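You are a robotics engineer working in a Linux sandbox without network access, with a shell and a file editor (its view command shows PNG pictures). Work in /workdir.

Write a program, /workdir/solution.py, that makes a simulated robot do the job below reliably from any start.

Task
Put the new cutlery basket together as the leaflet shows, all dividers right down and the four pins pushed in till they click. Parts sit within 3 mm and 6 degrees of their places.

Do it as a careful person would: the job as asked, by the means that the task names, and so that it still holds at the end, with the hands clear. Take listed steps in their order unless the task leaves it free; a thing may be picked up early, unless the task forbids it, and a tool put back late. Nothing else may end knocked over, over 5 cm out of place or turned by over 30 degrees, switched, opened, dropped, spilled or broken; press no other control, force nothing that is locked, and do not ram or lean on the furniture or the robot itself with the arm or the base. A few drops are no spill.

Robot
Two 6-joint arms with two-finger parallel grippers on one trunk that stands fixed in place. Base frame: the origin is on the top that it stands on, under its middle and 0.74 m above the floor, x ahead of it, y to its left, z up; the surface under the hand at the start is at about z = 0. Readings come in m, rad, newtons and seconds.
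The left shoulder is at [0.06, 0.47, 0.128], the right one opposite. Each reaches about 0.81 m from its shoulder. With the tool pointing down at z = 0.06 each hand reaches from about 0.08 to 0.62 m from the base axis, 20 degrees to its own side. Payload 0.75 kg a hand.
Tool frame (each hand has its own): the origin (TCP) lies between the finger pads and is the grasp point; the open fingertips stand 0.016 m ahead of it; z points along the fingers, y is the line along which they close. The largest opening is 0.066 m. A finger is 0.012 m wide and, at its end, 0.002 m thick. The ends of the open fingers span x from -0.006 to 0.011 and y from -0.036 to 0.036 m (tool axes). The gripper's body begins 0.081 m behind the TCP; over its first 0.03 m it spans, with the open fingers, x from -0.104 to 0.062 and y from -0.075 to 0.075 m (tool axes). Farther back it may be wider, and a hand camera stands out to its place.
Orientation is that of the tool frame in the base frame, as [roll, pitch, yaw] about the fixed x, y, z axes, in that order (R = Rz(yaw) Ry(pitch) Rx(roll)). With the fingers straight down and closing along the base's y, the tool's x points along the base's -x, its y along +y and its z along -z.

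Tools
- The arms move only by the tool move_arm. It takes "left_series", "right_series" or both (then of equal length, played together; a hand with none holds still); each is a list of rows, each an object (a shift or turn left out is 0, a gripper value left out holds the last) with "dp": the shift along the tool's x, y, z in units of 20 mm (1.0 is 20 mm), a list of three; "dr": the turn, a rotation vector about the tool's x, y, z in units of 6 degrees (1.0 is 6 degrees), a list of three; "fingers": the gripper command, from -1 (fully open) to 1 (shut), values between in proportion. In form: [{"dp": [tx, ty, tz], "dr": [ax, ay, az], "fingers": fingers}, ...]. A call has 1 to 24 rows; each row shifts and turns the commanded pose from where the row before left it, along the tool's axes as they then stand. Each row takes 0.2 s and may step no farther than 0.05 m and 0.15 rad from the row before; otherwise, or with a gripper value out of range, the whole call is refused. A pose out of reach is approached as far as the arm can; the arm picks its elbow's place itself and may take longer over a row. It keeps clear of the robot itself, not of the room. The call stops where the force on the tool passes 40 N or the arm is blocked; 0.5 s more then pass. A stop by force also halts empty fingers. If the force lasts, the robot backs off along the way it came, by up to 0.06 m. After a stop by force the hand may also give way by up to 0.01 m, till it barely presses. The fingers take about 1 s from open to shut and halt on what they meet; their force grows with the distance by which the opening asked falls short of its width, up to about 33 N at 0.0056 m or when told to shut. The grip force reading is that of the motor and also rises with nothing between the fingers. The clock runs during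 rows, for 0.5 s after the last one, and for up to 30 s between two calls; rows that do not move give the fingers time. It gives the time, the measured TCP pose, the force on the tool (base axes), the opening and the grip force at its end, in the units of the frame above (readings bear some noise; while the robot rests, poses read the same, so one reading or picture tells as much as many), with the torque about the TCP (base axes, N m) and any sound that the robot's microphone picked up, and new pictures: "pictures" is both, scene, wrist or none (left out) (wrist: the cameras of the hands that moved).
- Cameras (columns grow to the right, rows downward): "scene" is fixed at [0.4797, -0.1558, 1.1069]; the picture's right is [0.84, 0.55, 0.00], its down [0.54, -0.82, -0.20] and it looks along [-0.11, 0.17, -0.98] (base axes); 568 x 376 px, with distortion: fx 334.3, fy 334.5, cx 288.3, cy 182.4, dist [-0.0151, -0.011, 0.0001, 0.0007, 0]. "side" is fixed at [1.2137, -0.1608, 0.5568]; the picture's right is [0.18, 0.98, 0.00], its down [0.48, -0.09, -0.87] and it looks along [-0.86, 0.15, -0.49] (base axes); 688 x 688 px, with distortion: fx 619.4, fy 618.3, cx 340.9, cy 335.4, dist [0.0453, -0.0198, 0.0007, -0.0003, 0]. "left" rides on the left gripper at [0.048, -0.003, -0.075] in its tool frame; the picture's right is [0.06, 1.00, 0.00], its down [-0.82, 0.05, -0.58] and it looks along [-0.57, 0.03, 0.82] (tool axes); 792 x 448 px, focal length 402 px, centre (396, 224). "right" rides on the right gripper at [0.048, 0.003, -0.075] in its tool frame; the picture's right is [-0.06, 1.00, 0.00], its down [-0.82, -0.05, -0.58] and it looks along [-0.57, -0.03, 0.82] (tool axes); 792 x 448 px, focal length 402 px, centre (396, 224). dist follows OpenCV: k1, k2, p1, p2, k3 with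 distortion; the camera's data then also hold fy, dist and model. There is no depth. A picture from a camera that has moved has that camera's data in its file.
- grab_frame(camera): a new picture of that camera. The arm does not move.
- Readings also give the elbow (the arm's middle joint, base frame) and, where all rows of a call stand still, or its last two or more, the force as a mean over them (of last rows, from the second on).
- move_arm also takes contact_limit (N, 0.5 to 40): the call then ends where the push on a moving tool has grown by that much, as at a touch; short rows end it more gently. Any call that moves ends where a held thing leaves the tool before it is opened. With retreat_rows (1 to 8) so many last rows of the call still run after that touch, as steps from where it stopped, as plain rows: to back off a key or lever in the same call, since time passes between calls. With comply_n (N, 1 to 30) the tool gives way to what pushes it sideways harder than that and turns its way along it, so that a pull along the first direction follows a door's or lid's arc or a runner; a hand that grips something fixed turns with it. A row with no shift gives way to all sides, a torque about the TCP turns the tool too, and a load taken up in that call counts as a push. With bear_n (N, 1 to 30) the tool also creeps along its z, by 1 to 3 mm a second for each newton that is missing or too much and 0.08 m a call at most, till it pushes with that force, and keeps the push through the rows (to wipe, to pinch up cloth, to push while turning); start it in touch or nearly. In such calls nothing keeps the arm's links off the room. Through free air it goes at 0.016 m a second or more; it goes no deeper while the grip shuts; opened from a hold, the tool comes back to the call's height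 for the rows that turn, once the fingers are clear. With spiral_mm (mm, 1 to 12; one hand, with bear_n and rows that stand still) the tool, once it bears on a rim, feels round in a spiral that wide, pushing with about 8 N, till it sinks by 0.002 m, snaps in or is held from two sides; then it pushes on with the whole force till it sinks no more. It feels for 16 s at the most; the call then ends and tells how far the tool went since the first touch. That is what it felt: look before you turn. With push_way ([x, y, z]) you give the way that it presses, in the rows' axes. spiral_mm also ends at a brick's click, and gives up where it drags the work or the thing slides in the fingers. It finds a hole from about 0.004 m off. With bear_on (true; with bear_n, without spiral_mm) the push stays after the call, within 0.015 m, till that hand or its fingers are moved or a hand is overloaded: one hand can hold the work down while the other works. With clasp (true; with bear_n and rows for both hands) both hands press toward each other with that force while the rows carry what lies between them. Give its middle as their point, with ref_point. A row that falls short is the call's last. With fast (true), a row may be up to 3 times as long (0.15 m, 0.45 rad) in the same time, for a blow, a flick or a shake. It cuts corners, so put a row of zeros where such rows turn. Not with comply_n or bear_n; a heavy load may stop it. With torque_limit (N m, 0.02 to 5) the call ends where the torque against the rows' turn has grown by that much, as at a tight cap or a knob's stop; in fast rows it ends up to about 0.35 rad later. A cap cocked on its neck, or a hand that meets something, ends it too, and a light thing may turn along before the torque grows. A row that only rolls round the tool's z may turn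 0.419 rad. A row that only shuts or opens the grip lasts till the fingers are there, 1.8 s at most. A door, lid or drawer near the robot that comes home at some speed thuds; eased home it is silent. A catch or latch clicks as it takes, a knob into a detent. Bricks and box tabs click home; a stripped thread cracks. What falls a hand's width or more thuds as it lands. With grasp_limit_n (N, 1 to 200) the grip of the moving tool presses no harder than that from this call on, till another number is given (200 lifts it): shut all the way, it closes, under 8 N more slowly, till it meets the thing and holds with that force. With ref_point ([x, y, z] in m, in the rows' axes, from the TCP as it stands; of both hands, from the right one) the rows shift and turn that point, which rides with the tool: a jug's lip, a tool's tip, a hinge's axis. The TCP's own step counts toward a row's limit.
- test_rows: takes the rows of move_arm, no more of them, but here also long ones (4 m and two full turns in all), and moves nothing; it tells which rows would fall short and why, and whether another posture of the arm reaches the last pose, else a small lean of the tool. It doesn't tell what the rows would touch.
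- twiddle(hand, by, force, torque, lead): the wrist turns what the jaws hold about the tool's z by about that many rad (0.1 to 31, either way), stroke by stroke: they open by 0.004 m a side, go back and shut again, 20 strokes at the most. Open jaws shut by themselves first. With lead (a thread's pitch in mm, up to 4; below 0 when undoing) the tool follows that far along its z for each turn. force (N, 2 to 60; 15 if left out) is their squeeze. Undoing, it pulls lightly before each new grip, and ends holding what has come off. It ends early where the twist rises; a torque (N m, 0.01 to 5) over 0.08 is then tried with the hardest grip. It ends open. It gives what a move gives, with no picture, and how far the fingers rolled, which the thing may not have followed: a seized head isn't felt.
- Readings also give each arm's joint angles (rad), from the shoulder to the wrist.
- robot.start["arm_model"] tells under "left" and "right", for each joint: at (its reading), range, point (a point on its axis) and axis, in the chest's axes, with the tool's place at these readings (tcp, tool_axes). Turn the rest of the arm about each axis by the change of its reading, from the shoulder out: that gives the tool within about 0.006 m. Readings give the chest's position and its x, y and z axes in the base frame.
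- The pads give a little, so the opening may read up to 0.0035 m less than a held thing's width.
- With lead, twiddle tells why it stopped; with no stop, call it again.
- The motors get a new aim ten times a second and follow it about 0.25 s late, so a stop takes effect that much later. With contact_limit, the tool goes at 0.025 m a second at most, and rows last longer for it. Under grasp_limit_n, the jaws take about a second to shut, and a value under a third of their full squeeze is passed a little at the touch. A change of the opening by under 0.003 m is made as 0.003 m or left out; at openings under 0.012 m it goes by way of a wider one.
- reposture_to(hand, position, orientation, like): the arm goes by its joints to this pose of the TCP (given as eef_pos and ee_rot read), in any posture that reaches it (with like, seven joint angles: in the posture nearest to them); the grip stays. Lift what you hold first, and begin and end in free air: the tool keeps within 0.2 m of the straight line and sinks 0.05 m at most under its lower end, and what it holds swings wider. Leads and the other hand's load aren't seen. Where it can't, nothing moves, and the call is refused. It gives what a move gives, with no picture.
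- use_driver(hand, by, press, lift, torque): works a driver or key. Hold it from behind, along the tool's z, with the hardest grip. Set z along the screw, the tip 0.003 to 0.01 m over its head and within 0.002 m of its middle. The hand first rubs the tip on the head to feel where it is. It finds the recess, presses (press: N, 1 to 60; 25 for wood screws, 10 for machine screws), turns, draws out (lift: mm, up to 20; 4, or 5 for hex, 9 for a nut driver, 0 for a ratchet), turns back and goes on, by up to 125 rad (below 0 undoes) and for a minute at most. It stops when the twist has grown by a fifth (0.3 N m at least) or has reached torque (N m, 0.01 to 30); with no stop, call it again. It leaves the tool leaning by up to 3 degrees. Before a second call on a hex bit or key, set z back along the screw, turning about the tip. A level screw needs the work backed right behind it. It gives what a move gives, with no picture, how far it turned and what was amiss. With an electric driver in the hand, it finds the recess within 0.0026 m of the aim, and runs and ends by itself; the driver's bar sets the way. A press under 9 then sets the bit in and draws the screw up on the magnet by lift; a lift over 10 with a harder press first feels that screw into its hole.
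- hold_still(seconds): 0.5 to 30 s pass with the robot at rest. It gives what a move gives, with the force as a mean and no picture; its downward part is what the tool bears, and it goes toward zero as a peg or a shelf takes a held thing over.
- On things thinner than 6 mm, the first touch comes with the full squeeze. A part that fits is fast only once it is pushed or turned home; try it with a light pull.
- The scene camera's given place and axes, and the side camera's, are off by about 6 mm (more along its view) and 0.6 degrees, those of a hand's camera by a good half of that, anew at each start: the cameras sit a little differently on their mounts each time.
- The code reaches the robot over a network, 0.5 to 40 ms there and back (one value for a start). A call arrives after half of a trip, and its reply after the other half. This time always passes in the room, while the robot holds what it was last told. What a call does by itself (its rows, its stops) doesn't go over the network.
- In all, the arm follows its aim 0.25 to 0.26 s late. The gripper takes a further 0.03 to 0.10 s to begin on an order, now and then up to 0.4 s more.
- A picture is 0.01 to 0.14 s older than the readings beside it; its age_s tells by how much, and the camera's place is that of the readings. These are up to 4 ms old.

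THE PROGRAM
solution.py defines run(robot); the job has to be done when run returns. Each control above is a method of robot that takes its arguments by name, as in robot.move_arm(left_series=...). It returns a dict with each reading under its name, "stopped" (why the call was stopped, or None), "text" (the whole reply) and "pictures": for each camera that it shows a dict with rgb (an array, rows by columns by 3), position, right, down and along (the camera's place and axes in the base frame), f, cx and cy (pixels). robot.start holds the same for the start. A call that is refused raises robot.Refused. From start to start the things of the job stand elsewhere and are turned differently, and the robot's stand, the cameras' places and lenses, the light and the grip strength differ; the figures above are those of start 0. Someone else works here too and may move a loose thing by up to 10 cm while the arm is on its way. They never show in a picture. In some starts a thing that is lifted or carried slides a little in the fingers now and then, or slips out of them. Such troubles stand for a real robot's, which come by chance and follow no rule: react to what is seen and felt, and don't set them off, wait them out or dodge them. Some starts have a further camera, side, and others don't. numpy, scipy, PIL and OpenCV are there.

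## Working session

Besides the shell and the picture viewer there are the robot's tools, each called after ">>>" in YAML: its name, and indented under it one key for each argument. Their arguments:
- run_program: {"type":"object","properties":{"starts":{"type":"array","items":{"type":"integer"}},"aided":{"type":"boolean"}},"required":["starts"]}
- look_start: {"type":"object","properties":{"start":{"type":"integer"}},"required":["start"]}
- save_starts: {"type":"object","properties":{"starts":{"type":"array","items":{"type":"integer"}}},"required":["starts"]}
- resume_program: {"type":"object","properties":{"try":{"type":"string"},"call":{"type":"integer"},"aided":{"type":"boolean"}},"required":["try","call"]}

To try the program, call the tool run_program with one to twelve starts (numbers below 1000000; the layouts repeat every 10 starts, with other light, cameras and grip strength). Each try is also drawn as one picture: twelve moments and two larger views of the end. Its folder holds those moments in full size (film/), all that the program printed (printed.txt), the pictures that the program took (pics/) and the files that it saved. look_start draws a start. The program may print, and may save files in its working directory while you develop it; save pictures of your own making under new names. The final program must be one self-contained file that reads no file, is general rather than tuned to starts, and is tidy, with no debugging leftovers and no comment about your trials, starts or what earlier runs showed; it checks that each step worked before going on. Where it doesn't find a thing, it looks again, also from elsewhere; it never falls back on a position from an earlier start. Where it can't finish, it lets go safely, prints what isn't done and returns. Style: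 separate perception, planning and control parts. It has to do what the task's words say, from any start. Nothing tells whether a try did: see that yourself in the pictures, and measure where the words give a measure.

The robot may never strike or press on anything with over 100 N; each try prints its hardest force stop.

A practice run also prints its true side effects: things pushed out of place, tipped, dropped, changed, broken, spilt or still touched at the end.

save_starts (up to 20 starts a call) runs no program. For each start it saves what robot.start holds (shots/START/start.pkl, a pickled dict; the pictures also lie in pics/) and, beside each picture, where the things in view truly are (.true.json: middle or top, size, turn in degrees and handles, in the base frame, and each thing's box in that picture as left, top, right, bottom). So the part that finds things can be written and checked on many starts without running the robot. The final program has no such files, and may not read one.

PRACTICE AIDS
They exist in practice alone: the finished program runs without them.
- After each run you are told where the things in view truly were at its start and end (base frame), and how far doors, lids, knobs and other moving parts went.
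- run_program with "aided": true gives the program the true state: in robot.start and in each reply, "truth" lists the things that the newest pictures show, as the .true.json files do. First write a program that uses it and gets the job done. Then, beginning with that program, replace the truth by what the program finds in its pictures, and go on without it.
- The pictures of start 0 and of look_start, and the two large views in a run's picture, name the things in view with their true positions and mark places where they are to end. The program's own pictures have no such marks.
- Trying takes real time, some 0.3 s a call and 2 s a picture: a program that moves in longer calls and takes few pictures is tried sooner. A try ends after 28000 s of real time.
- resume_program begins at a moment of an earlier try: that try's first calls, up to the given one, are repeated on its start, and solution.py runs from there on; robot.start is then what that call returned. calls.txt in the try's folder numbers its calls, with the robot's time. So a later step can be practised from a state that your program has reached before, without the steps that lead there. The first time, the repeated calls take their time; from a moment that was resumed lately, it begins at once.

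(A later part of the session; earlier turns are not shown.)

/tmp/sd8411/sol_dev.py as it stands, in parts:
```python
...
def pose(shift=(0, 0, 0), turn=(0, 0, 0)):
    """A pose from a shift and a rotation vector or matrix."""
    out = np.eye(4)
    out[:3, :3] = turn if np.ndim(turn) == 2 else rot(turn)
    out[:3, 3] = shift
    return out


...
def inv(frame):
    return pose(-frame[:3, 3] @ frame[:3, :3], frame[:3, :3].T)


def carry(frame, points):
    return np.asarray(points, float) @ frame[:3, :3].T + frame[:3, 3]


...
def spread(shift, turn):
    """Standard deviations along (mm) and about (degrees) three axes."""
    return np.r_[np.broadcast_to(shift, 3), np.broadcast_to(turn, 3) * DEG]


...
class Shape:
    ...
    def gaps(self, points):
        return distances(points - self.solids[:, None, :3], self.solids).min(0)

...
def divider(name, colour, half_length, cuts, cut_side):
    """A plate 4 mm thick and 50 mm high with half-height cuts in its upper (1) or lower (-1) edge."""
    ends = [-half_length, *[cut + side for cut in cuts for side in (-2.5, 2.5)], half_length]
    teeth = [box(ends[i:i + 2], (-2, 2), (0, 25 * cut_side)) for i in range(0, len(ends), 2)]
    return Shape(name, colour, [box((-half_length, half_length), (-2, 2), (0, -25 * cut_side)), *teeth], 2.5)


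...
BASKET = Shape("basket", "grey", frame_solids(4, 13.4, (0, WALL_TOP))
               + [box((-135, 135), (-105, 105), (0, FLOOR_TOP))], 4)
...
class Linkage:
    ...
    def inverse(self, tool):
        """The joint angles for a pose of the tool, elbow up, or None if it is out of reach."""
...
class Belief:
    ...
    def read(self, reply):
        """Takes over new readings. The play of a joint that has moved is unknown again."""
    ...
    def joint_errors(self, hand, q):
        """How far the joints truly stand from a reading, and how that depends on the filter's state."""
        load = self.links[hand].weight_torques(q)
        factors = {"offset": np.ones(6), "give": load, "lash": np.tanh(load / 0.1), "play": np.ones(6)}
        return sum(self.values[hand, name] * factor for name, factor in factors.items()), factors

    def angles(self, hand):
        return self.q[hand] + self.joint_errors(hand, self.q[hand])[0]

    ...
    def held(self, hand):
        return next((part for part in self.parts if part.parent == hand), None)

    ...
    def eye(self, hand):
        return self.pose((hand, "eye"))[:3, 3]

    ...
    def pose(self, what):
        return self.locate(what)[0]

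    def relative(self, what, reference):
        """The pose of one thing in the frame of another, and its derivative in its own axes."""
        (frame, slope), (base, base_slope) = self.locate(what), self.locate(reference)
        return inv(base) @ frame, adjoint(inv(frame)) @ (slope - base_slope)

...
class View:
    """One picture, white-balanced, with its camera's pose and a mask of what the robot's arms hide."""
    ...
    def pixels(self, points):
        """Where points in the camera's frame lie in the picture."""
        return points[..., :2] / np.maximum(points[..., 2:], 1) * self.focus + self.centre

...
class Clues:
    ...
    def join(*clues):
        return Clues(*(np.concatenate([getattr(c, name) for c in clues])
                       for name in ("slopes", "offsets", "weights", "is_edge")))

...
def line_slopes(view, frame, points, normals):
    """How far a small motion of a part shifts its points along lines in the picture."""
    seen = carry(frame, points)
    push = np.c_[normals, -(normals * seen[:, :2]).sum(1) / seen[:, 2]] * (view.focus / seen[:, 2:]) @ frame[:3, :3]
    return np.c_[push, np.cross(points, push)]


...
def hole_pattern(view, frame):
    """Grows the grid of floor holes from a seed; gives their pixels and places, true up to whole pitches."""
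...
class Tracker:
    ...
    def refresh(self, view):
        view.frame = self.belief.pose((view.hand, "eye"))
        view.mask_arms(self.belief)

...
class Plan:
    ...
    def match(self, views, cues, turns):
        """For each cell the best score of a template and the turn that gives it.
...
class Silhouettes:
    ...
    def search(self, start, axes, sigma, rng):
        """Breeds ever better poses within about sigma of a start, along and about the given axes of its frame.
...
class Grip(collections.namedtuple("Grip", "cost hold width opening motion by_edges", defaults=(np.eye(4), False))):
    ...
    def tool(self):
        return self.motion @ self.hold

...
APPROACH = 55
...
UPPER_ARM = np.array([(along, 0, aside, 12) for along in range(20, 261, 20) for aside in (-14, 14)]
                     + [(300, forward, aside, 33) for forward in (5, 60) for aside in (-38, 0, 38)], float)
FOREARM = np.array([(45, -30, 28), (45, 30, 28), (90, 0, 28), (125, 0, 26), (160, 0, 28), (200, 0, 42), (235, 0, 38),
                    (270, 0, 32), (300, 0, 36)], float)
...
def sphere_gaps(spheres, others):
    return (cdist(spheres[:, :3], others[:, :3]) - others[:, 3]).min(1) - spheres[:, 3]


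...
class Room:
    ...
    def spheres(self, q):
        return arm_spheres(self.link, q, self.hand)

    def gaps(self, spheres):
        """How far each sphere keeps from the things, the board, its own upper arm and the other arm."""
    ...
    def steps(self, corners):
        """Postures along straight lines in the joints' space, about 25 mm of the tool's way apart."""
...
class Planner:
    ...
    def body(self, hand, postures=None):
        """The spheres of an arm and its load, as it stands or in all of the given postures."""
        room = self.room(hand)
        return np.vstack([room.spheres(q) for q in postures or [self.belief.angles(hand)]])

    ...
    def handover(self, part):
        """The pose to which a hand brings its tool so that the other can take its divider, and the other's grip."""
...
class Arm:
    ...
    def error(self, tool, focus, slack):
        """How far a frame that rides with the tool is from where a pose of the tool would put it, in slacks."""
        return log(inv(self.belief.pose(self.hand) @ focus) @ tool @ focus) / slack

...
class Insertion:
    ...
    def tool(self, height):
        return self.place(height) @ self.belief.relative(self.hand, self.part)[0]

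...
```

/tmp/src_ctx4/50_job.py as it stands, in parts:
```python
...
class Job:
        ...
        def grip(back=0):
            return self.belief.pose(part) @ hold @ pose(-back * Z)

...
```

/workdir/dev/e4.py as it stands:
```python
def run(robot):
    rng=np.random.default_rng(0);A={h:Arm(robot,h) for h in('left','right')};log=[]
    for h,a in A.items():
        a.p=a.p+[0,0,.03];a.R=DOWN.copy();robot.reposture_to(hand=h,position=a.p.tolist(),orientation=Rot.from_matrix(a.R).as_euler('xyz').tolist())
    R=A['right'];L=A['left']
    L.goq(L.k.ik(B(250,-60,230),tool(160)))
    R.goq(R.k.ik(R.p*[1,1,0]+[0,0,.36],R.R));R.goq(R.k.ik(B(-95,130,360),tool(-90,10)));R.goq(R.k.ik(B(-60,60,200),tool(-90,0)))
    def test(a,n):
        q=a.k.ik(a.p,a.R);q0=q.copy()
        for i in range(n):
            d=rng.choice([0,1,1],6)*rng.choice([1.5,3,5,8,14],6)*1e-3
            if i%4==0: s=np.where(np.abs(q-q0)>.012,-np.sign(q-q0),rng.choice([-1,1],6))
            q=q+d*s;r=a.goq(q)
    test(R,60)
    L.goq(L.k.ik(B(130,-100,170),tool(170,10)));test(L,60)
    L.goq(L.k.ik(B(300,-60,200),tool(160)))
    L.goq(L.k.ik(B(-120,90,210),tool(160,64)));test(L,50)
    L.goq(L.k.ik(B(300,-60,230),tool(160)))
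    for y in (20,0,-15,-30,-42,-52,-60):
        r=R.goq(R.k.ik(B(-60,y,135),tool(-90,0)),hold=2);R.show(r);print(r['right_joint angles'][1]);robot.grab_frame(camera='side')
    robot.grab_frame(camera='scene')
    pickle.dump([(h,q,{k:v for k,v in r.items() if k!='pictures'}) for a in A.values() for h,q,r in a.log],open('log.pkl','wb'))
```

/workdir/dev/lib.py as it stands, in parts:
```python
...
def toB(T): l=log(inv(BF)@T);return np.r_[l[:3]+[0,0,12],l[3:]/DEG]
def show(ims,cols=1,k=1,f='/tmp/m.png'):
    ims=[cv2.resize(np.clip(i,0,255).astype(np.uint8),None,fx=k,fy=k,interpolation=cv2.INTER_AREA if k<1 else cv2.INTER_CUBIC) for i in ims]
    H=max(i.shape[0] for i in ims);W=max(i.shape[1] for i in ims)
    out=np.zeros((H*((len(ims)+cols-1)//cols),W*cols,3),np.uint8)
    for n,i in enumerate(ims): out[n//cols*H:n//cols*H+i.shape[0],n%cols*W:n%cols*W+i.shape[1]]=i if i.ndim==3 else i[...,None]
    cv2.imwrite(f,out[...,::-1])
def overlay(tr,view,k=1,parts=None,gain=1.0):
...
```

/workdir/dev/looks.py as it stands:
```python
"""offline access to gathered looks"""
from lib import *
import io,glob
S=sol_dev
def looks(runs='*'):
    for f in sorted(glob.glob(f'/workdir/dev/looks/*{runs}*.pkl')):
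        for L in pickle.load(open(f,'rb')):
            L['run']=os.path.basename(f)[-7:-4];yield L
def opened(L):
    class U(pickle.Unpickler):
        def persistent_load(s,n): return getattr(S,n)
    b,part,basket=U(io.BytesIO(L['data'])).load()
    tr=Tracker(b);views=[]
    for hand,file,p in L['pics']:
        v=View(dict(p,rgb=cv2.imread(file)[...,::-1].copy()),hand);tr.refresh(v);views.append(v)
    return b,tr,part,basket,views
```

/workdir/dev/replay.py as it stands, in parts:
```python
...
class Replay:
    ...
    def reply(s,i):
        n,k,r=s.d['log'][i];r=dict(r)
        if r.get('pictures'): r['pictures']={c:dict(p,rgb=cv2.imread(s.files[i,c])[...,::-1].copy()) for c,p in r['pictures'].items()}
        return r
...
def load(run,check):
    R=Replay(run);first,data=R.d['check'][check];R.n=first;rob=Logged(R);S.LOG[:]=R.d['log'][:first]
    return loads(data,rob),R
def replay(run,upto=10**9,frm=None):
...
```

```bash
cd /workdir/runs; cat > /tmp/st.py <<'E'
import re,sys,collections,glob
C=collections.Counter(); low=[]
for f in sorted(glob.glob('/workdir/runs/020_*/notes.txt')+glob.glob('/workdir/runs/02[46]_*/notes.txt')):
    L=open(f).read().split('\n')
    for a,b in zip(L,L[1:]):
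        m=re.match(r'(\d+)\s+see (\w+) (\w\w) \[.*?\] ?(.*)',a)
        if m and ' off ' in b:
            ba=re.search(r'\bba(\d+)',m[4]); d=ba[1] if ba else ''
            C[m[3],len(m[2]),len(d)]+=1
            if any(int(c)<6 for c in d): low.append((f.split('/')[3][-3:],m[1],m[3],d))
print(sorted(C.items())); print(low)
E
python3 /tmp/st.py; cd ../dev; cat t_bask.py; cat replay.py; cat lib.py | head -60
```

```text
[(('lo', 2, 2), 130), (('pi', 2, 0), 6), (('pi', 2, 1), 64), (('pi', 2, 2), 34), (('po', 1, 0), 3), (('po', 2, 0), 3), (('po', 2, 1), 41), (('po', 2, 2), 100), (('ri', 2, 1), 1), (('ri', 2, 2), 22), (('sh', 2, 1), 1), (('sh', 2, 2), 114)]
[('105', '355', 'sh', '58'), ('105', '375', 'sh', '58'), ('105', '430', 'sh', '58'), ('106', '330', 'po', '5'), ('106', '340', 'po', '5'), ('106', '346', 'po', '5'), ('106', '393', 'po', '57'), ('106', '417', 'po', '85'), ('106', '477', 'ri', '74'), ('106', '488', 'ri', '75'), ('106', '521', 'pi', '4'), ('106', '532', 'pi', '3'), ('106', '535', 'pi', '3'), ('106', '649', 'pi', '73'), ('106', '660', 'pi', '73'), ('106', '667', 'pi', '73'), ('106', '678', 'pi', '83'), ('106', '683', 'pi', '83'), ('106', '686', 'pi', '83'), ('106', '730', 'pi', '95'), ('106', '735', 'pi', '95'), ('106', '738', 'pi', '95'), ('110', '434', 'sh', '57'), ('110', '441', 'sh', '56'), ('110', '929', 'pi', '57'), ('111', '358', 'po', '75'), ('111', '556', 'ri', '75'), ('111', '741', 'pi', '75'), ('111', '751', 'pi', '75'), ('111', '754', 'pi', '75'), ('111', '799', 'pi', '5'), ('113', '571', 'ri', '58'), ('113', '580', 'ri', '58'), ('113', '590', 'ri', '57'), ('113', '596', 'ri', '5'), ('113', '736', 'pi', '85'), ('113', '741', 'pi', '85'), ('113', '746', 'pi', '94'), ('115', '473', 'pi', '57'), ('115', '477', 'pi', '65'), ('115', '480', 'pi', '75'),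 ('115', '488', 'pi', '5'), ('115', '603', 'pi', '84'), ('115', '606', 'pi', '94'), ('115', '650', 'pi', '5'), ('115', '654', 'pi', '5'), ('115', '657', 'pi', '5'), ('117', '374', 'po', '65'), ('117', '382', 'po', '65'), ('117', '385', 'po', '65'), ('117', '398', 'po', '65'), ('117', '406', 'po', '65'), ('117', '462', 'ri', '75'), ('117', '631', 'pi', '75'), ('117', '640', 'pi', '75'), ('117', '684', 'pi', '5'), ('117', '687', 'pi', '5'), ('118', '285', 'po', '85'), ('118', '426', 'ri', '75'), ('118', '436', 'ri', '75'), ('118', '447', 'ri', '75'), ('118', '591', 'pi', '85'), ('118', '600', 'pi', '85'), ('118', '603', 'pi', '85'), ('116', '23', 'po', '5'), ('116', '32', 'po', '5'), ('116', '104', 'po', '57')]
from replay import *
def parts(tr,v,basket):
    b=tr.belief;T=b.relative(basket,(v.hand,'eye'))[0];c=tr.clues(v,basket,T,tr.scene(v),np.zeros((6,6)))
    if len(c.slopes)<18: return None
    a=c.agreement(np.zeros(6),1.2).max(1);u=unit(c.slopes[:,:3])**2*c.is_edge[:,None]
    return a.mean(),(~c.is_edge).sum()//2,a[~c.is_edge].mean() if (~c.is_edge).any() else np.nan,u[:,0].sum(),u[:,0]@a/(u[:,0].sum()+1e-9),u[:,1].sum(),u[:,1]@a/(u[:,1].sum()+1e-9)
if __name__=='__main__':
    def h(sc,views,part,found):
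        B=sc.planner.basket;s='%d %s'%(len(S.LOG),np.round(toB(sc.belief.pose(B))[[0,1,2,5]],1))
        for v in views:
            r=parts(sc.tracker,v,B)
            if r: s+=' | %s all %.2f holes %d:%.2f x %d:%.2f y %d:%.2f'%(v.hand[0],*r)
        print(s)
    S.HOOK['seen']=h
    replay(sys.argv[1],int(sys.argv[3]),int(sys.argv[2]))
"""usage: from replay import *; job=replay('006_start3', upto=..., frm=checkpoint)"""
import os;os.environ['REPLAY']='1'
from lib import *
import glob
S=sol_dev
class End(BaseException): pass
class Replay:
    class Refused(Exception): pass
    def __init__(s,run,first=0,upto=10**9):
        s.d=pickle.load(open(f'/workdir/runs/{run}/log.pkl','rb'));s.start=s.d['start'];s.n=first;s.upto=upto
        files=sorted((f for f in glob.glob(f'/workdir/runs/{run}/pics/*.png') if not os.path.basename(f).startswith('000_')),key=lambda f:(int(os.path.basename(f).split('_')[0]),f))
        idx=[(i,c) for i,(n,k,r) in enumerate(s.d['log']) for c in sorted(r.get('pictures') or {})]
        s.files=dict(zip(idx,files[len(files)-len(idx):]))
    def reply(s,i):
        n,k,r=s.d['log'][i];r=dict(r)
        if r.get('pictures'): r['pictures']={c:dict(p,rgb=cv2.imread(s.files[i,c])[...,::-1].copy()) for c,p in r['pictures'].items()}
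        return r
    def __getattr__(s,name):
        def call(**kw):
            if s.n>=min(s.upto,len(s.d['log'])): raise End()
            n,k,r=s.d['log'][s.n]
            if n!=name or k.keys()!=kw.keys(): print('replay diverged at',s.n,n,name);raise End()
            s.n+=1;return s.reply(s.n-1)
        return call
def load(run,check):
    R=Replay(run);first,data=R.d['check'][check];R.n=first;rob=Logged(R);S.LOG[:]=R.d['log'][:first]
    return loads(data,rob),R
def replay(run,upto=10**9,frm=None):
    if frm is None: R=Replay(run);S.LOG[:]=[];job=Job(Logged(R))
    else: job,R=load(run,frm)
    R.upto=upto
    try: job.work()
    except End: pass
    except Exception: traceback.print_exc(limit=-3)
    return job
import sys,pickle,time,os;os.environ.setdefault("LOUD","1");sys.path.insert(0,'/workdir/dev')
import build
_d='/tmp/sd%d'%os.getpid();os.makedirs(_d,exist_ok=True);open(_d+'/sol_dev.py','w').write(build.source());sys.path.insert(0,_d);sys.dont_write_bytecode=True
from sol_dev import *
import sol_dev
np.set_printoptions(precision=2,suppress=True,linewidth=180)
BF=pose((350,-46,12),135*DEG*Z)   # true basket frame
def Bp(x,y,z,yaw=0): return BF@pose((x,y,z-12),yaw*DEG*Z)
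def toB(T): l=log(inv(BF)@T);return np.r_[l[:3]+[0,0,12],l[3:]/DEG]
def show(ims,cols=1,k=1,f='/tmp/m.png'):
    ims=[cv2.resize(np.clip(i,0,255).astype(np.uint8),None,fx=k,fy=k,interpolation=cv2.INTER_AREA if k<1 else cv2.INTER_CUBIC) for i in ims]
    H=max(i.shape[0] for i in ims);W=max(i.shape[1] for i in ims)
    out=np.zeros((H*((len(ims)+cols-1)//cols),W*cols,3),np.uint8)
    for n,i in enumerate(ims): out[n//cols*H:n//cols*H+i.shape[0],n%cols*W:n%cols*W+i.shape[1]]=i if i.ndim==3 else i[...,None]
    cv2.imwrite(f,out[...,::-1])
def overlay(tr,view,k=1,parts=None,gain=1.0):
    im=np.clip(view.rgb*gain,0,255).astype(np.uint8).copy()
    e=cv2.morphologyEx(view.free,cv2.MORPH_GRADIENT,np.ones((2,2),np.uint8))>0;im[e]=(90,90,255)
    if k!=1: im=cv2.resize(im,None,fx=k,fy=k,interpolation=cv2.INTER_CUBIC)
    sc=tr.scene(view)
    for p in parts or tr.belief.parts:
        T=tr.belief.relative(p,(view.hand,'eye'))[0]
        pts,px,n,_=outline(view,p,T,sc)
        if not len(px): continue
        a=edge_clues(view,p,T,sc,np.zeros((6,6))).agreement(np.zeros(6),1.2).max(1)
        if p.shape is BASKET:
            h=open_holes(view,T,sc);c=hole_clues(view,T,sc)
            if len(c.slopes): px=np.vstack([px,view.pixels(carry(T,h))]);a=np.r_[a,c.agreement(np.zeros(6),1.2).max(1).reshape(2,-1).min(0)]
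        for u,w in zip(px,a): cv2.circle(im,tuple((((u+.5)*k-.5)*8).astype(int)),8,(0,255,255) if w>.4 else (255,0,255),-1,cv2.LINE_AA,3)
    return im
def known(b,s=3):
    sg=[s,s,.3,.005,.005,.02]
    for x in (-190,-232,-274): b.add_part(LONG,Bp(x,-30,37,90),sg)
    for x in (-316,-358,-400): b.add_part(SHORT,Bp(x,-30,37,90),sg)
    for x,y in ((260,-78),(260,17),(336,-77),(336,18)): b.add_part(POST,Bp(x,y,37),sg)
    b.add_part(RIM,Bp(298,-30,22,90),sg)
    for x in (-90,-30,30,90): b.add_part(PIN,Bp(x,-165,56),[s,s,.5,.02,.02,.01])
def section(v,o,a,b,ra,rb,k=8,step=5,gain=1.):
    # picture of plane o + s*a + t*b (B coords), with grid
    S,T=np.meshgrid(np.arange(ra[0],ra[1],1/k),np.arange(rb[1],rb[0],-1/k))
    P=np.array(o,float)-[0,0,12]+S[...,None]*np.array(a)+T[...,None]*np.array(b)
    im=(v.sample(v.rgb,v.pixels(carry(inv(v.frame)@BF,P)))*gain).clip(0,255).astype(np.uint8).copy()
    for s in np.arange(np.ceil(ra[0]/step)*step,ra[1],step):
        u=int(round((s-ra[0])*k));im[::5,min(u,im.shape[1]-1)]=(255,0,255)
        if s%(2*step)==0: cv2.putText(im,'%g'%s,(u+2,10),0,.4,(255,255,255),1)
    for t in np.arange(np.ceil(rb[0]/step)*step,rb[1],step):
        w=min(int(round((rb[1]-t)*k)),im.shape[0]-1);im[w,::5]=(255,0,255)
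        if t%(2*step)==0: cv2.putText(im,'%g'%t,(0,w-2),0,.4,(255,255,255),1)
    return im
def bestviews(V,pt,nrm,n=2):
    c=Bp(*pt)[:3,3];w=BF[:3,:3]@np.array(nrm,float);R=[]
    for i,v in enumerate(V):
        d=v.frame[:3,3]-c
        if v.shows(carry(inv(v.frame),c+block((-6,6),(-6,6),(-6,6)))).all(): R.append((-(unit(d)@w)/np.linalg.norm(d),i))
    return [i for s,i in sorted(R)[:n]]
os.path.exists('/tmp/m.png') and os.remove('/tmp/m.png')
```

```bash
cd /workdir/dev; cat ov.py; cat t_bask2.py; ls ../runs/025_start105 ../runs/025_start105/film | head -30
```

```text
"""overlays of the looks at given calls: python3 ov.py RUN CHECKPOINT CALL[l|r]... [k=zoom] [raw] [crop=half]"""
from replay import *
run,frm=sys.argv[1],int(sys.argv[2]);want=[a for a in sys.argv[3:] if a[0].isdigit()];opt=dict((a.split('=')+[1])[:2] for a in sys.argv[3:] if not a[0].isdigit())
ims=[];k=float(opt.get('k',1));half=int(opt.get('crop',0))
def h(sc,views,part,found):
    n=len(S.LOG)
    for v in views:
        if str(n) in want or '%d%s'%(n,v.hand[0]) in want:
            im=overlay(sc.tracker,v,k,parts=[part] if 'only' in opt else None,gain=float(opt.get('gain',1))) if 'raw' not in opt else cv2.resize(v.rgb*float(opt.get('gain',1)),None,fx=k,fy=k,interpolation=cv2.INTER_CUBIC)
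            if half:
                c=(v.pixels(carry(inv(v.frame),sc.belief.pose(part)[:3,3]))*k).astype(int);x=np.clip(c[0]-half,0,im.shape[1]-2*half);y=np.clip(c[1]-half,0,im.shape[0]-2*half);im=im[y:y+2*half,x:x+2*half]
            im=np.clip(im,0,255).astype(np.uint8).copy();cv2.putText(im,'%d%s'%(n,v.hand[0]),(4,16),0,.6,(255,0,0),2);ims.append(im)
S.HOOK['seen']=h
job=replay(run,max(int(a.rstrip('lr')) for a in want)+1,frm)
show(ims,int(opt.get('cols',2)),float(opt.get('s',1)))
from looks import *
def parts(tr,v,T,basket):
    b=tr.belief;c=tr.clues(v,basket,T,tr.scene(v),np.zeros((6,6)))
    if len(c.slopes)<18: return None
    a=c.agreement(np.zeros(6),1.2).max(1);u=unit(c.slopes[:,:3])**2*c.is_edge[:,None]
    return a.mean(),(~c.is_edge).sum()//2,u[:,0].sum(),u[:,0]@a/(u[:,0].sum()+1e-9),u[:,1].sum(),u[:,1]@a/(u[:,1].sum()+1e-9)
rows=[]
for L in looks():
    if not L['pics'] or (L['run']=='110' and L['n']>290): continue
    b,tr,part,basket,views=opened(L)
    for v in views:
        r=parts(tr,v,b.relative(basket,(v.hand,'eye'))[0],basket)
        if r is None: continue
        al=[]
        for k,ax in enumerate((X,Y)):
            st=b.save();b.displace(basket,pose(11.87*ax*(1-2*(L['n']%2))));r2=parts(tr,v,b.relative(basket,(v.hand,'eye'))[0],basket);b.restore(st)
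            al.append(r2[3+2*k] if r2 else np.nan)
        rows.append((int(L['run']),L['n'],*r,*al))
R=np.array(rows);np.save('/tmp/bask.npy',R)
for k in (0,1):
    for lo,hi in ((8,15),(15,30),(30,60),(60,999)):
        m=(R[:,4+2*k]>=lo)&(R[:,4+2*k]<hi)&(R[:,2]>.5)
        print('xy'[k],lo,m.sum(),'true',np.percentile(R[m,5+2*k],[0,2,5,10,50]),'alias',np.nanpercentile(R[m,8+k],[50,90,98]))
print('all',np.percentile(R[:,2],[0,2,5,10,50]),len(R))
../runs/025_start105:
calls.txt
film
film.png
log.pkl
notes.txt
pics
printed.txt
solution.py

../runs/025_start105/film:
00_128s.png
01_155s.png
02_184s.png
03_205s.png
04_240s.png
05_288s.png
06_329s.png
07_410s.png
08_510s.png
09_591s.png
10_699s.png
11_845s.png
```

```bash
cd /workdir/dev; cat > /tmp/c1.py <<'E'
from replay import *
job=replay('025_start105',60,109)
b,tr,B=job.belief,job.scout.tracker,job.planner.basket
R=Replay('025_start105')
for i in range(56,72):
    n,k,r=R.d['log'][i]
    print(i,n,list(k)[:1],k.get('camera',''),np.round(r['right_joint angles'],3) if 'right_joint angles' in r else '',r.get('right_force'),r.get('right_moment'))
v=View(R.reply(60)['pictures']['right'],'right');tr.refresh(v)
show([overlay(tr,v,1.5)])
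E
SRC=old/src_021 LOUD= PYTHONPATH=. python3 /tmp/c1.py
```

```text
Traceback (most recent call last):
  File "/tmp/c1.py", line 1, in <module>
    from replay import *
  File "/workdir/dev/replay.py", line 3, in <module>
    from lib import *
  File "/workdir/dev/lib.py", line 4, in <module>
    from sol_dev import *
  File "/tmp/sd8596/sol_dev.py", line 11, in <module>
    import cv2
ModuleNotFoundError: No module named 'cv2'
```

View /tmp/m.png

```text
The path /tmp/m.png does not exist. Please provide a valid path.
```

```bash
cd /workdir/dev; cp /tmp/c1.py c1.py; SRC=old/src_021 LOUD= python3 c1.py
```

```text
56 move_arm ['left_series']  [-0.01 -0.3   0.    1.47  0.04  1.73 -0.02] [2.5, 0.9, 2.1] [-0.04, -0.04, 0.07]
57 move_arm ['left_series']  [-0.01 -0.3   0.    1.47  0.04  1.73 -0.02] [2.3, 0.6, 1.5] [-0.04, -0.05, 0.07]
58 move_arm ['right_series']  [ 1.05 -0.07  0.    1.58 -0.1   1.21  0.28] [1.0, -0.4, 4.2] [-0.06, 0.13, 0.03]
59 move_arm ['right_series']  [ 1.05 -0.07  0.    1.58 -0.1   1.21  0.28] [1.3, 0.3, 3.5] [-0.12, 0.1, 0.03]
60 grab_frame ['camera'] right  None None
61 grab_frame ['camera'] left  None None
62 move_arm ['left_series']  [ 1.05 -0.07  0.    1.58 -0.1   1.21  0.28] [1.7, 0.1, 2.6] [-0.13, 0.12, -0.01]
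63 move_arm ['left_series']  [ 1.05 -0.07  0.    1.58 -0.1   1.21  0.28] [-0.5, -0.1, 3.2] [-0.09, 0.1, -0.03]
64 move_arm ['left_series']  [ 1.05 -0.07  0.    1.58 -0.1   1.21  0.28] [1.0, -0.1, 2.2] [-0.11, 0.07, -0.02]
65 move_arm ['left_series']  [ 1.05 -0.07  0.    1.58 -0.1   1.21  0.28] [0.7, -1.0, 3.1] [-0.08, 0.08, -0.03]
66 move_arm ['left_series']  [ 1.05 -0.07  0.    1.58 -0.1   1.21  0.28] [0.4, -0.7, 3.8] [-0.08, 0.05, 0.0]
67 move_arm ['left_series']  [ 1.05 -0.07  0.    1.58 -0.1   1.21  0.28] [0.0, -0.2, 2.3] [-0.12, 0.08, -0.02]
68 move_arm ['left_series']  [ 1.05 -0.07  0.    1.58 -0.1   1.21  0.28] [0.7, 0.2, 2.9] [-0.05, 0.07, -0.03]
69 grab_frame ['camera'] right  None None
70 grab_frame ['camera'] left  None None
71 move_arm ['left_series']  [ 1.05 -0.07  0.    1.58 -0.1   1.21  0.28] [0.3, 0.2, 2.2] [-0.12, 0.05, -0.02]
```

View /tmp/m.png

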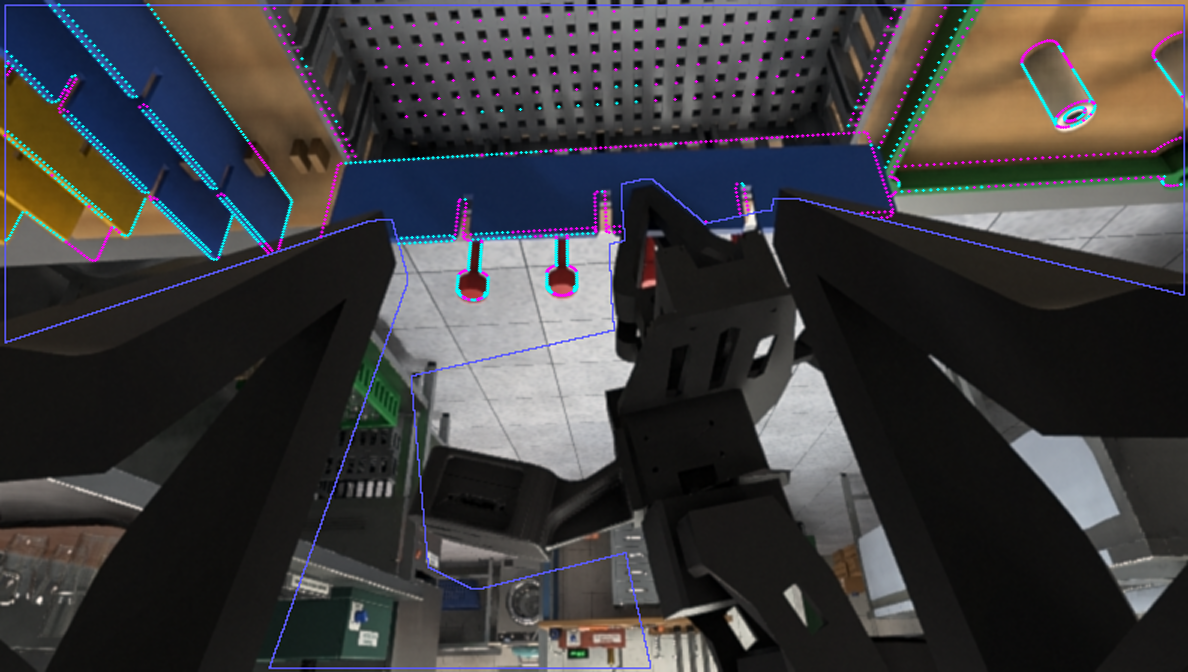

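```bash
cd /workdir/dev; cat > c1.py <<'E'
from replay import *
job=replay('025_start105',60,109)
b,tr,B=job.belief,job.scout.tracker,job.planner.basket
R=Replay('025_start105')
v=View(R.reply(60)['pictures']['right'],'right');tr.refresh(v)
w=View(R.reply(61)['pictures']['left'],'left');tr.refresh(w)
print(toB(b.pose(B)))
for u in (v,w):
    frame=b.relative(B,(u.hand,'eye'))[0];pixels,places=hole_pattern(u,frame)
    for _ in range(6):
        sl=np.vstack([line_slopes(u,frame,places,np.tile(n,(len(places),1))) for n in np.eye(2)])
        m=(pixels-u.pixels(carry(frame,places))).T.ravel();frame=frame@pose(*np.linalg.lstsq(sl,m,rcond=None)[0].reshape(2,3))
    print(u.hand,len(places),m.std(),toB(u.frame@frame),places.min(0),places.max(0),np.sqrt(np.diag(np.linalg.inv(sl.T@sl)))*.3/spread(1,1))
show([overlay(tr,v,2.5,gain=1.5)[:330,400:1600],overlay(tr,w,1.5,gain=1.5)[:450]])
E
SRC=old/src_021 LOUD= python3 c1.py
```

```text
[-3.92 -4.43 11.72 -0.    0.07 -0.12]
right 126 0.19130229721502995 [-3.18  3.32 16.6  -2.02  0.03 -0.16] [-249.9  -183.67    5.  ] [119.   -29.62   5.  ] [0.05 0.07 0.15 0.09 0.05 0.04]
left 131 0.258190109091749 [-3.81 -7.17 15.46 -1.74  0.07 -0.12] [-142.8  -159.97    5.  ] [ 35.7  195.53   5.  ] [0.03 0.02 0.05 0.03 0.04 0.01]
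```

View /tmp/m.png

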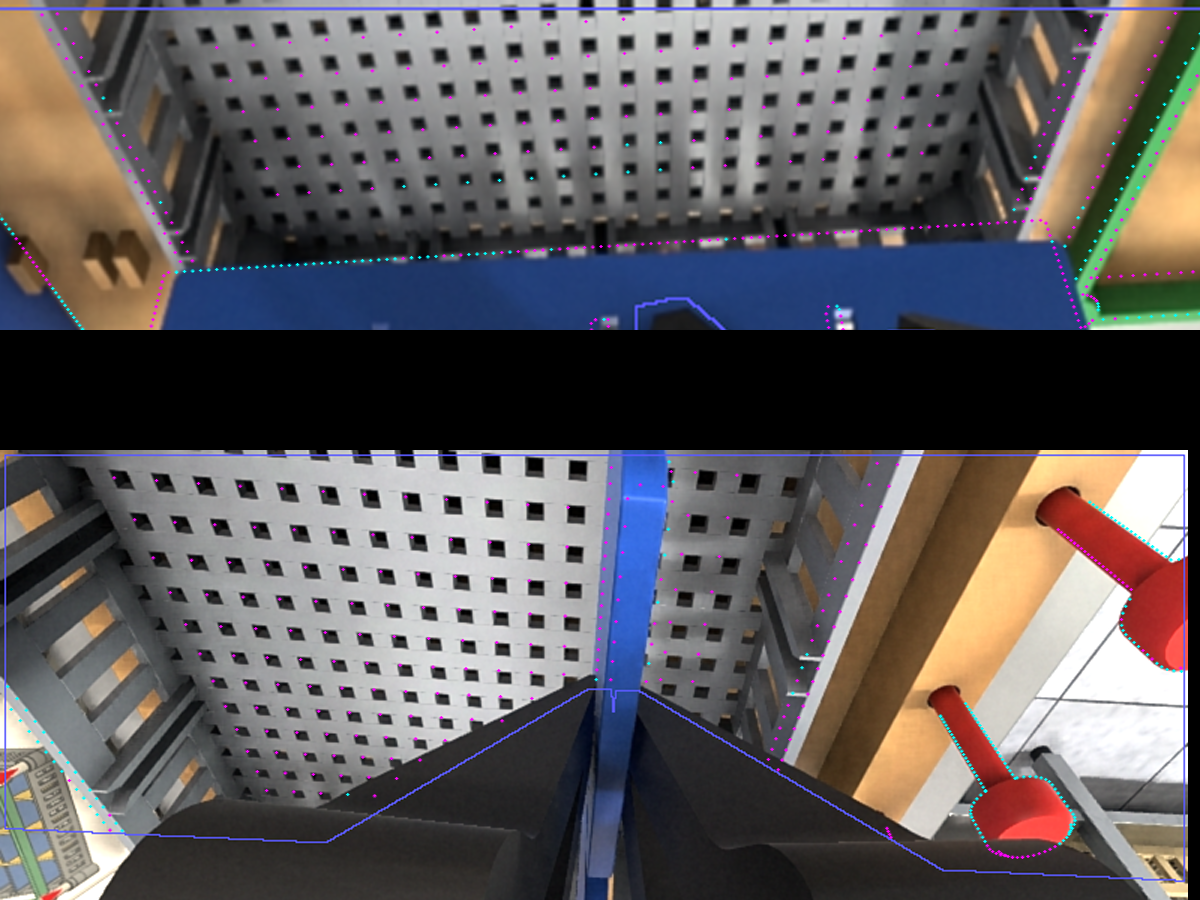

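```bash
cd /workdir
cd dev; cat > c1.py <<'E'
from lib import *
import glob
a=cv2.imread('/workdir/start0/pics/000_side.png')[...,::-1]
R=sorted(glob.glob('/workdir/runs/025_start105/film/*.png'))
b=cv2.imread(R[3])[...,::-1];print(a.shape,b.shape,R[3])
show([cv2.resize(a[250:520,150:600],None,fx=2,fy=2,interpolation=cv2.INTER_CUBIC),b])
E
LOUD= python3 c1.py; grep -n "" ../runs/025_start105/calls.txt | sed -n '105,116p' | cut -c1-100
```

```text
(688, 688, 3) (400, 640, 3) /workdir/runs/025_start105/film/03_205s.png
105:105 210.5 s move_arm
106:106 211.4 s move_arm
107:107 212.4 s move_arm
108:108 213.5 s move_arm
109:109 216.1 s move_arm
110:110 217.4 s move_arm
111:111 223.0 s move_arm
112:112 223.8 s move_arm
113:113 223.8 s grab_frame
114:114 223.8 s grab_frame
115:115 225.8 s move_arm
116:116 226.8 s move_arm
```

View /tmp/m.png

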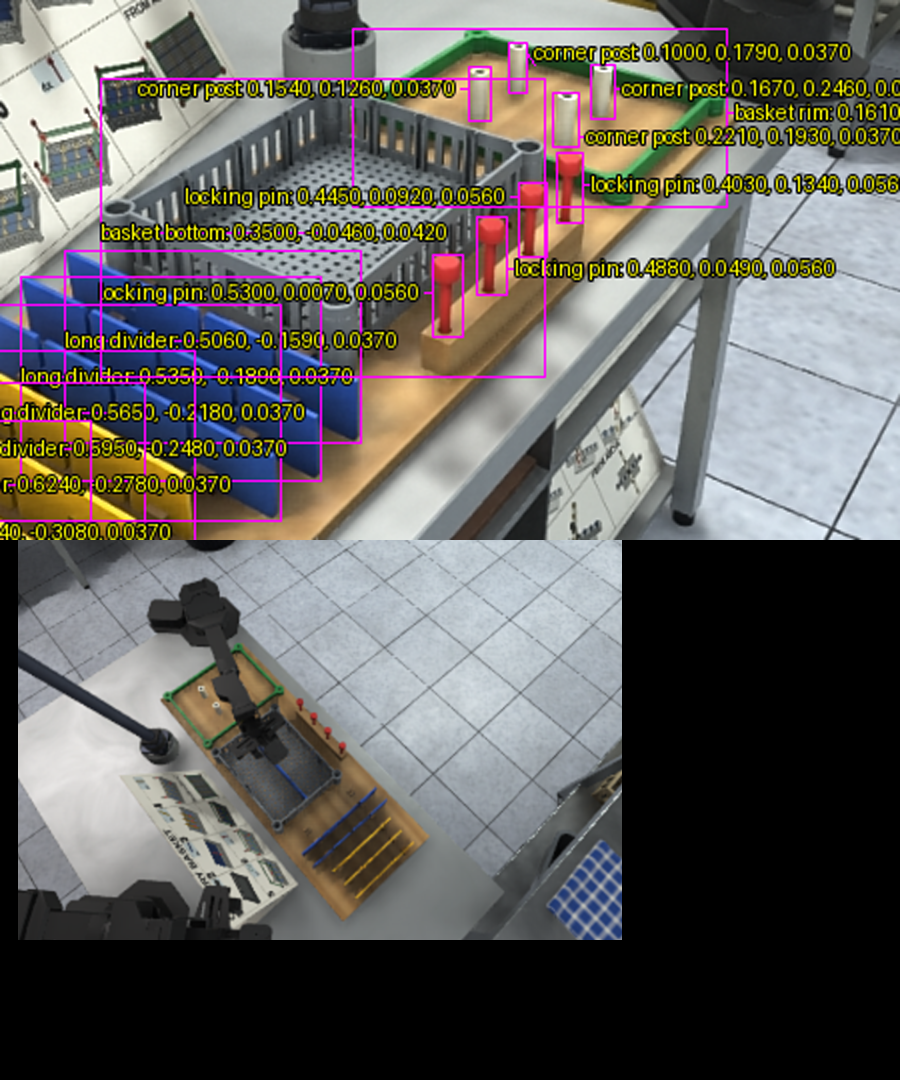

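```bash
cd /workdir/dev; cat > c1.py <<'E'
from replay import *
R=Replay('025_start105')
ims=[]
for i in (49,104,122,141):
    j=next(k for k in range(i,i+6) if R.d['log'][k][2].get('pictures'))
    p=list(R.reply(j)['pictures'].values())[0];ims.append(np.clip(p['rgb'][:300]*1.3,0,255));print(j)
show(ims,2,.95)
E
LOUD= python3 c1.py
```

```text
50
104
123
141
```

View /tmp/m.png

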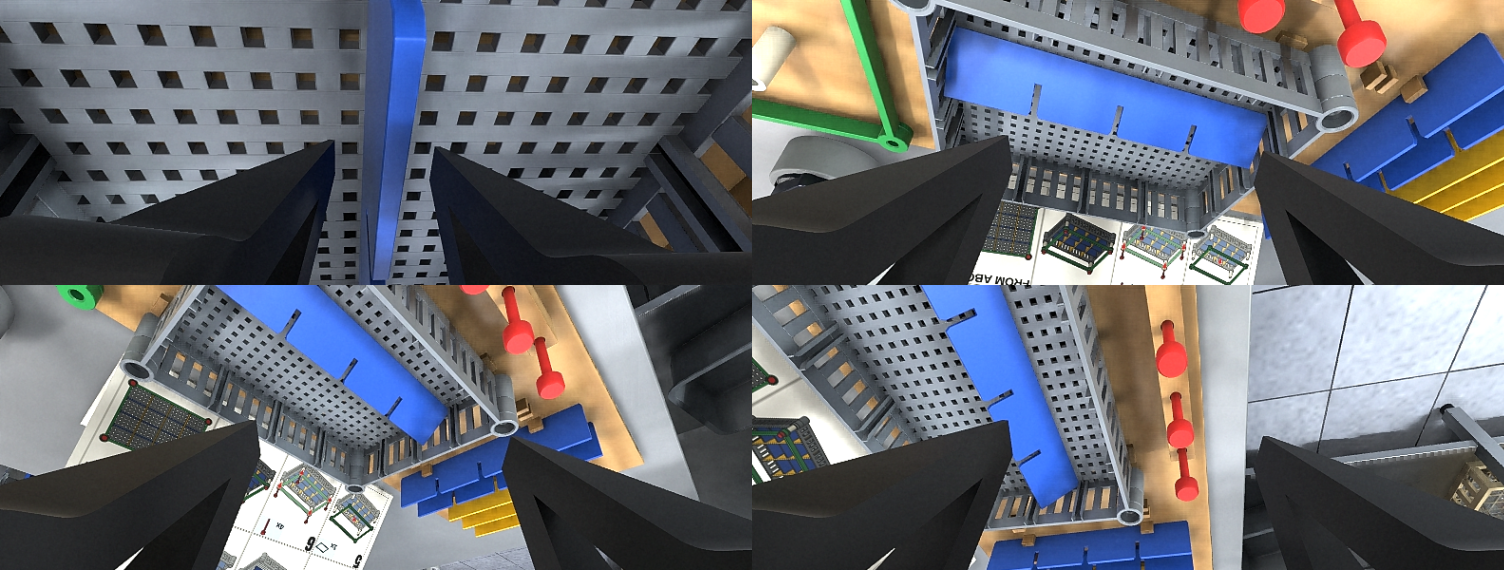

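```bash
cd /workdir/dev; cat > c1.py <<'E'
from replay import *
R=Replay('025_start105')
ims=[]
for j,(x,y) in ((104,(440,0)),(123,(370,30))):
    p=list(R.reply(j)['pictures'].values())[0];ims.append(np.clip(p['rgb'][y:y+130,x:x+180]*1.4,0,255))
show(ims,2,3.5)
E
LOUD= python3 c1.py
```

```text
(no output)
```

View /tmp/m.png

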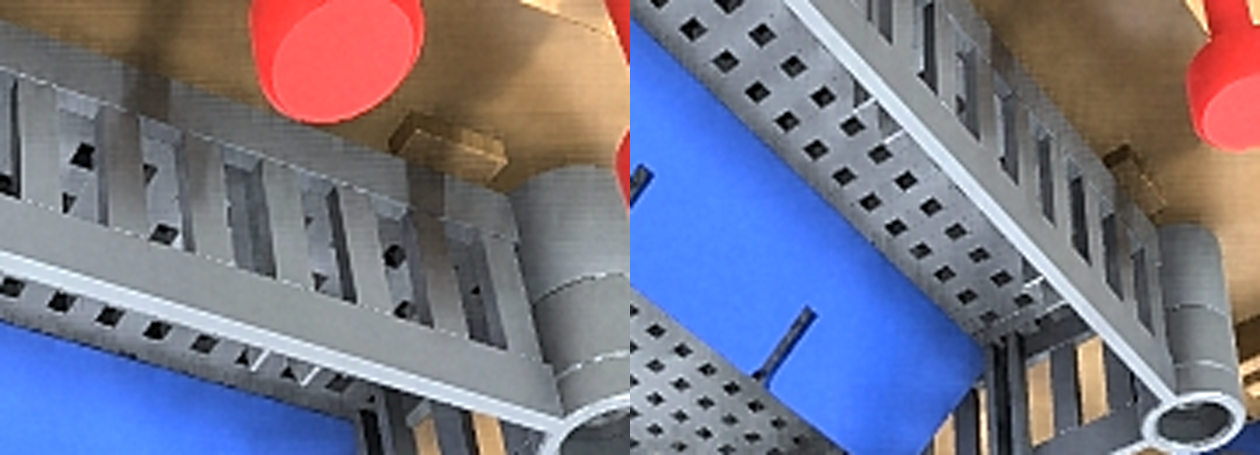

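```bash
cd /workdir
cd dev; cat looks.py; grep -c "long divider.*->" ../runs/01[5-7]_*/notes.txt ../runs/020_*/notes.txt | tr '\n' ' ' | sed 's#../runs/##g;s#/notes.txt##g'; cat > c1.py <<'E'
from looks import *
import collections
out=collections.defaultdict(list);allv=[]
for L in looks():
    if not L['pics']: continue
    b,tr,part,B,views=opened(L)
    for u in views:
        frame=b.relative(B,(u.hand,'eye'))[0];p=hole_pattern(u,frame)
        if p is None or len(p[0])<60: continue
        pixels,places=p
        for _ in range(6):
            sl=np.vstack([line_slopes(u,frame,places,np.tile(n,(len(places),1))) for n in np.eye(2)])
            m=(pixels-u.pixels(carry(frame,places))).T.ravel();frame=frame@pose(*np.linalg.lstsq(sl,m,rcond=None)[0].reshape(2,3))
        t=toB(b.pose((u.hand,'eye'))@frame);tilt=np.hypot(*t[3:5]);allv.append(tilt)
        if tilt>.7 and m.std()<.5: out[L['run']].append('%d%s:%.1f,%.1f'%(L['n'],u.hand[0],*t[3:5]))
for k,v in out.items(): print(k,len(v),' '.join(v[:14]))
print(len(allv),np.percentile(allv,[50,90,97]))
E
LOUD= timeout 550 python3 c1.py
```

```text
"""offline access to gathered looks"""
from lib import *
import io,glob
S=sol_dev
def looks(runs='*'):
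    for f in sorted(glob.glob(f'/workdir/dev/looks/*{runs}*.pkl')):
        for L in pickle.load(open(f,'rb')):
            L['run']=os.path.basename(f)[-7:-4];yield L
def opened(L):
    class U(pickle.Unpickler):
        def persistent_load(s,n): return getattr(S,n)
    b,part,basket=U(io.BytesIO(L['data'])).load()
    tr=Tracker(b);views=[]
    for hand,file,p in L['pics']:
        v=View(dict(p,rgb=cv2.imread(file)[...,::-1].copy()),hand);tr.refresh(v);views.append(v)
    return b,tr,part,basket,views
015_start20:4 015_start24:4 016_start30:4 016_start41:5 016_start53:4 016_start65:3 016_start88:4 017_start101:4 017_start102:3 017_start103:10 017_start104:4 017_start105:3 017_start106:4 017_start108:4 017_start109:4 020_start105:4 020_start106:4 020_start110:4 020_start111:5 020_start113:6 020_start115:3 020_start116:4 020_start117:4 020_start118:4 105 1 467r:0.7,-0.4
262 [0.16 0.33 0.47]
```

```bash
cd /workdir/runs/025_start105; sed -n '151,400p' notes.txt | grep -v "  move\|watch\|short divider \[" | cut -c1-170 | head -70
```

```text
152    see l ba [0.86] lo6 lo8 sh7 pi9 pi9 lo0
154    see l ba [0.89] lo7 lo9 sh8 pi9 pi9 pi9 pi9 lo0
156    see l ba [0.74] lo7 lo8 sh8 pi9 pi9 pi9 pi9 po9 po9 po9 ri9 po9 lo0
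158    see r ba [] lo9 lo9 sh9 sh9 pi9
160    see r ba [0.82] lo8 lo9 sh8 sh8 lo1
160  add short divider (-361,-33,37|-90) True False
160 CHECKPOINT 212 376s
160 long divider left (-5,-44,40|161) -> [  0.  -51.5] tilt 39 (4, 40, array([-20.,   0.,  19.,   0., 170.,   0.]))
164    seek long divider [-2.  -7.9  7.9 -1.8 -0.1  0.1] [0.4] [6.4]
164    seek long divider [ -4.8  -9.2   4.7 179.1   0.3   0.6] [0.4] [6.1]
164    see l lo [0.64] ba8 lo8 sh5 pi9 pi8
171    settle 3 [ 0.   1.4 -1.1  0.2  0.1 -0.1]
172    see l lo [0.65] ba8 lo7 pi9 pi8
173    settle 1 [-0.1 -0.6  0.4 -0.1  0.1  0.2]
175    settle 1 [ 0.2  0.1 -0.3  0.2 -0.1 -0.1]
176    see l lo [0.66] ba9 lo8 pi8 pi8
176    settle 0 [ 0.4 -0.  -0.6  0.2 -0.  -0.1]
177   gripped 2.8 [-0.8  0.3  1.3 -0.4  0.1 -0.1]
179 CHECKPOINT 231 408s
183    seek long divider [-3.   5.1 -3.7  0.5  0.5  0.8] [8.7 4.8] [9.1 4.4]
183    seek long divider [  -2.9    4.7   -3.4 -179.1   -1.     0.7] [8.7 4.8] [8.5]
183    see rl lo [0.85] ba68 lo98 lo88 sh8 sh99 pi9 pi9 po8 po8 po8 ri9 po8 sh5
183   examined False [-2.7 -4.2 -2.2  1.1 -0.7  0.5]
183   handover 10.2 (57,30,219|-2) [ 45.   0.  19.   0. 150.   0.]
185 TROUBLE there is no clear way for the right arm 
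189 CHECKPOINT 241 523s
189   handover 10.2 (54,34,220|-3) [ 45.   0.  19.   0. 150.   0.]
190 TROUBLE there is no clear way for the right arm 
193 CHECKPOINT 245 619s
193   handover 10.2 (54,34,220|-3) [ 45.   0.  19.   0. 150.   0.]
194 TROUBLE there is no clear way for the right arm 
196 CHECKPOINT 248 713s
196   handover 10.2 (54,34,220|-3) [ 45.   0.  19.   0. 150.   0.]
197 TROUBLE there is no clear way for the right arm 
199 CHECKPOINT 251 803s
199   handover 10.2 (54,34,220|-3) [ 45.   0.  19.   0. 150.   0.]
200 TROUBLE there is no clear way for the right arm 
202 CHECKPOINT 254 900s
202   handover 10.2 (54,34,220|-3) [ 45.   0.  19.   0. 150.   0.]
203 TROUBLE there is no clear way for the right arm 
205 CHECKPOINT 257 999s
205   handover 10.2 (54,34,220|-3) [ 45.   0.  19.   0. 150.   0.]
206 TROUBLE there is no clear way for the right arm 
208 CHECKPOINT 260 1098s
208   handover 10.2 (54,34,220|-3) [ 45.   0.  19.   0. 150.   0.]
209 TROUBLE there is no clear way for the right arm 
211 CHECKPOINT 263 1190s
211   handover 10.2 (54,34,220|-3) [ 45.   0.  19.   0. 150.   0.]
212 TROUBLE there is no clear way for the right arm 
```

```bash
cd /workdir/dev; cat > c1.py <<'E'
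from replay import *
job,R=load('025_start105',245)
b,P=job.belief,job.planner
part=b.held('left')
t=time.time();tool,grip=P.handover(part);print(time.time()-t)
ql=b.links['left'].inverse(tool);frame=tool@b.relative(part,'left')[0]
room=P.room('right',other_arm=P.body('left',[ql]))
b.values[part]=b.values[part]
b.q['left']=ql-b.joint_errors('left',ql)[0]
room=P.room('right',other_arm=P.body('left'))
goal=room.link.inverse(frame@grip.tool@pose(-APPROACH*Z));start=b.angles('right')
print(start,goal,ql,b.gap)
for q in (start,goal):
    s=room.spheres(q);g=room.gaps(s);k=np.argsort(g)[:4];print(k,g[k],len(UPPER_ARM),len(FOREARM),[round(x) for x in sphere_gaps(s,room.other_arm)[k]])
print(toB(frame),toB(frame@grip.tool),toB(tool))
for q in room.steps([start,goal])[::2]:
    s=room.spheres(q);g=room.gaps(s);k=g.argmin();print(k,round(g[k]),round(sphere_gaps(s,room.other_arm).min()),end=' | ')
E
SRC=old/src_021 LOUD= timeout 550 python3 c1.py
```

```text
50.33360958099365
[-0.   -0.28  1.45  0.    1.72 -0.  ] [0.56 0.69 1.5  1.42 1.75 0.99] [ 1.26  0.19  1.6  -0.61  0.61 -2.26] {'left': 2.8, 'right': 66.0}
[57 56 54 55] [69.95 70.26 72.37 72.39] 32 9 [342, 410, 410, 342]
[46 29 57 56] [ 7.75 13.63 15.37 15.59] 32 9 [143, 260, 40, 41]
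[  46.85   35.44  193.24 -152.96   -2.75   89.87] [  52.16   38.1   144.75 -126.53    3.14 -124.62] [  54.04   34.01  219.81    1.92 -129.34   -3.39]
57 70 329 | 56 48 305 | 56 40 281 | 76 48 256 | 84 56 230 | 92 61 206 | 92 68 182 | 92 74 159 | 92 80 139 | 92 85 120 | 34 77 104 | 57 64 89 | 57 50 75 | 57 38 63 | 57 27 52 | 57 20 45 | 46 -2 41 | 46 -3 40 | 
```

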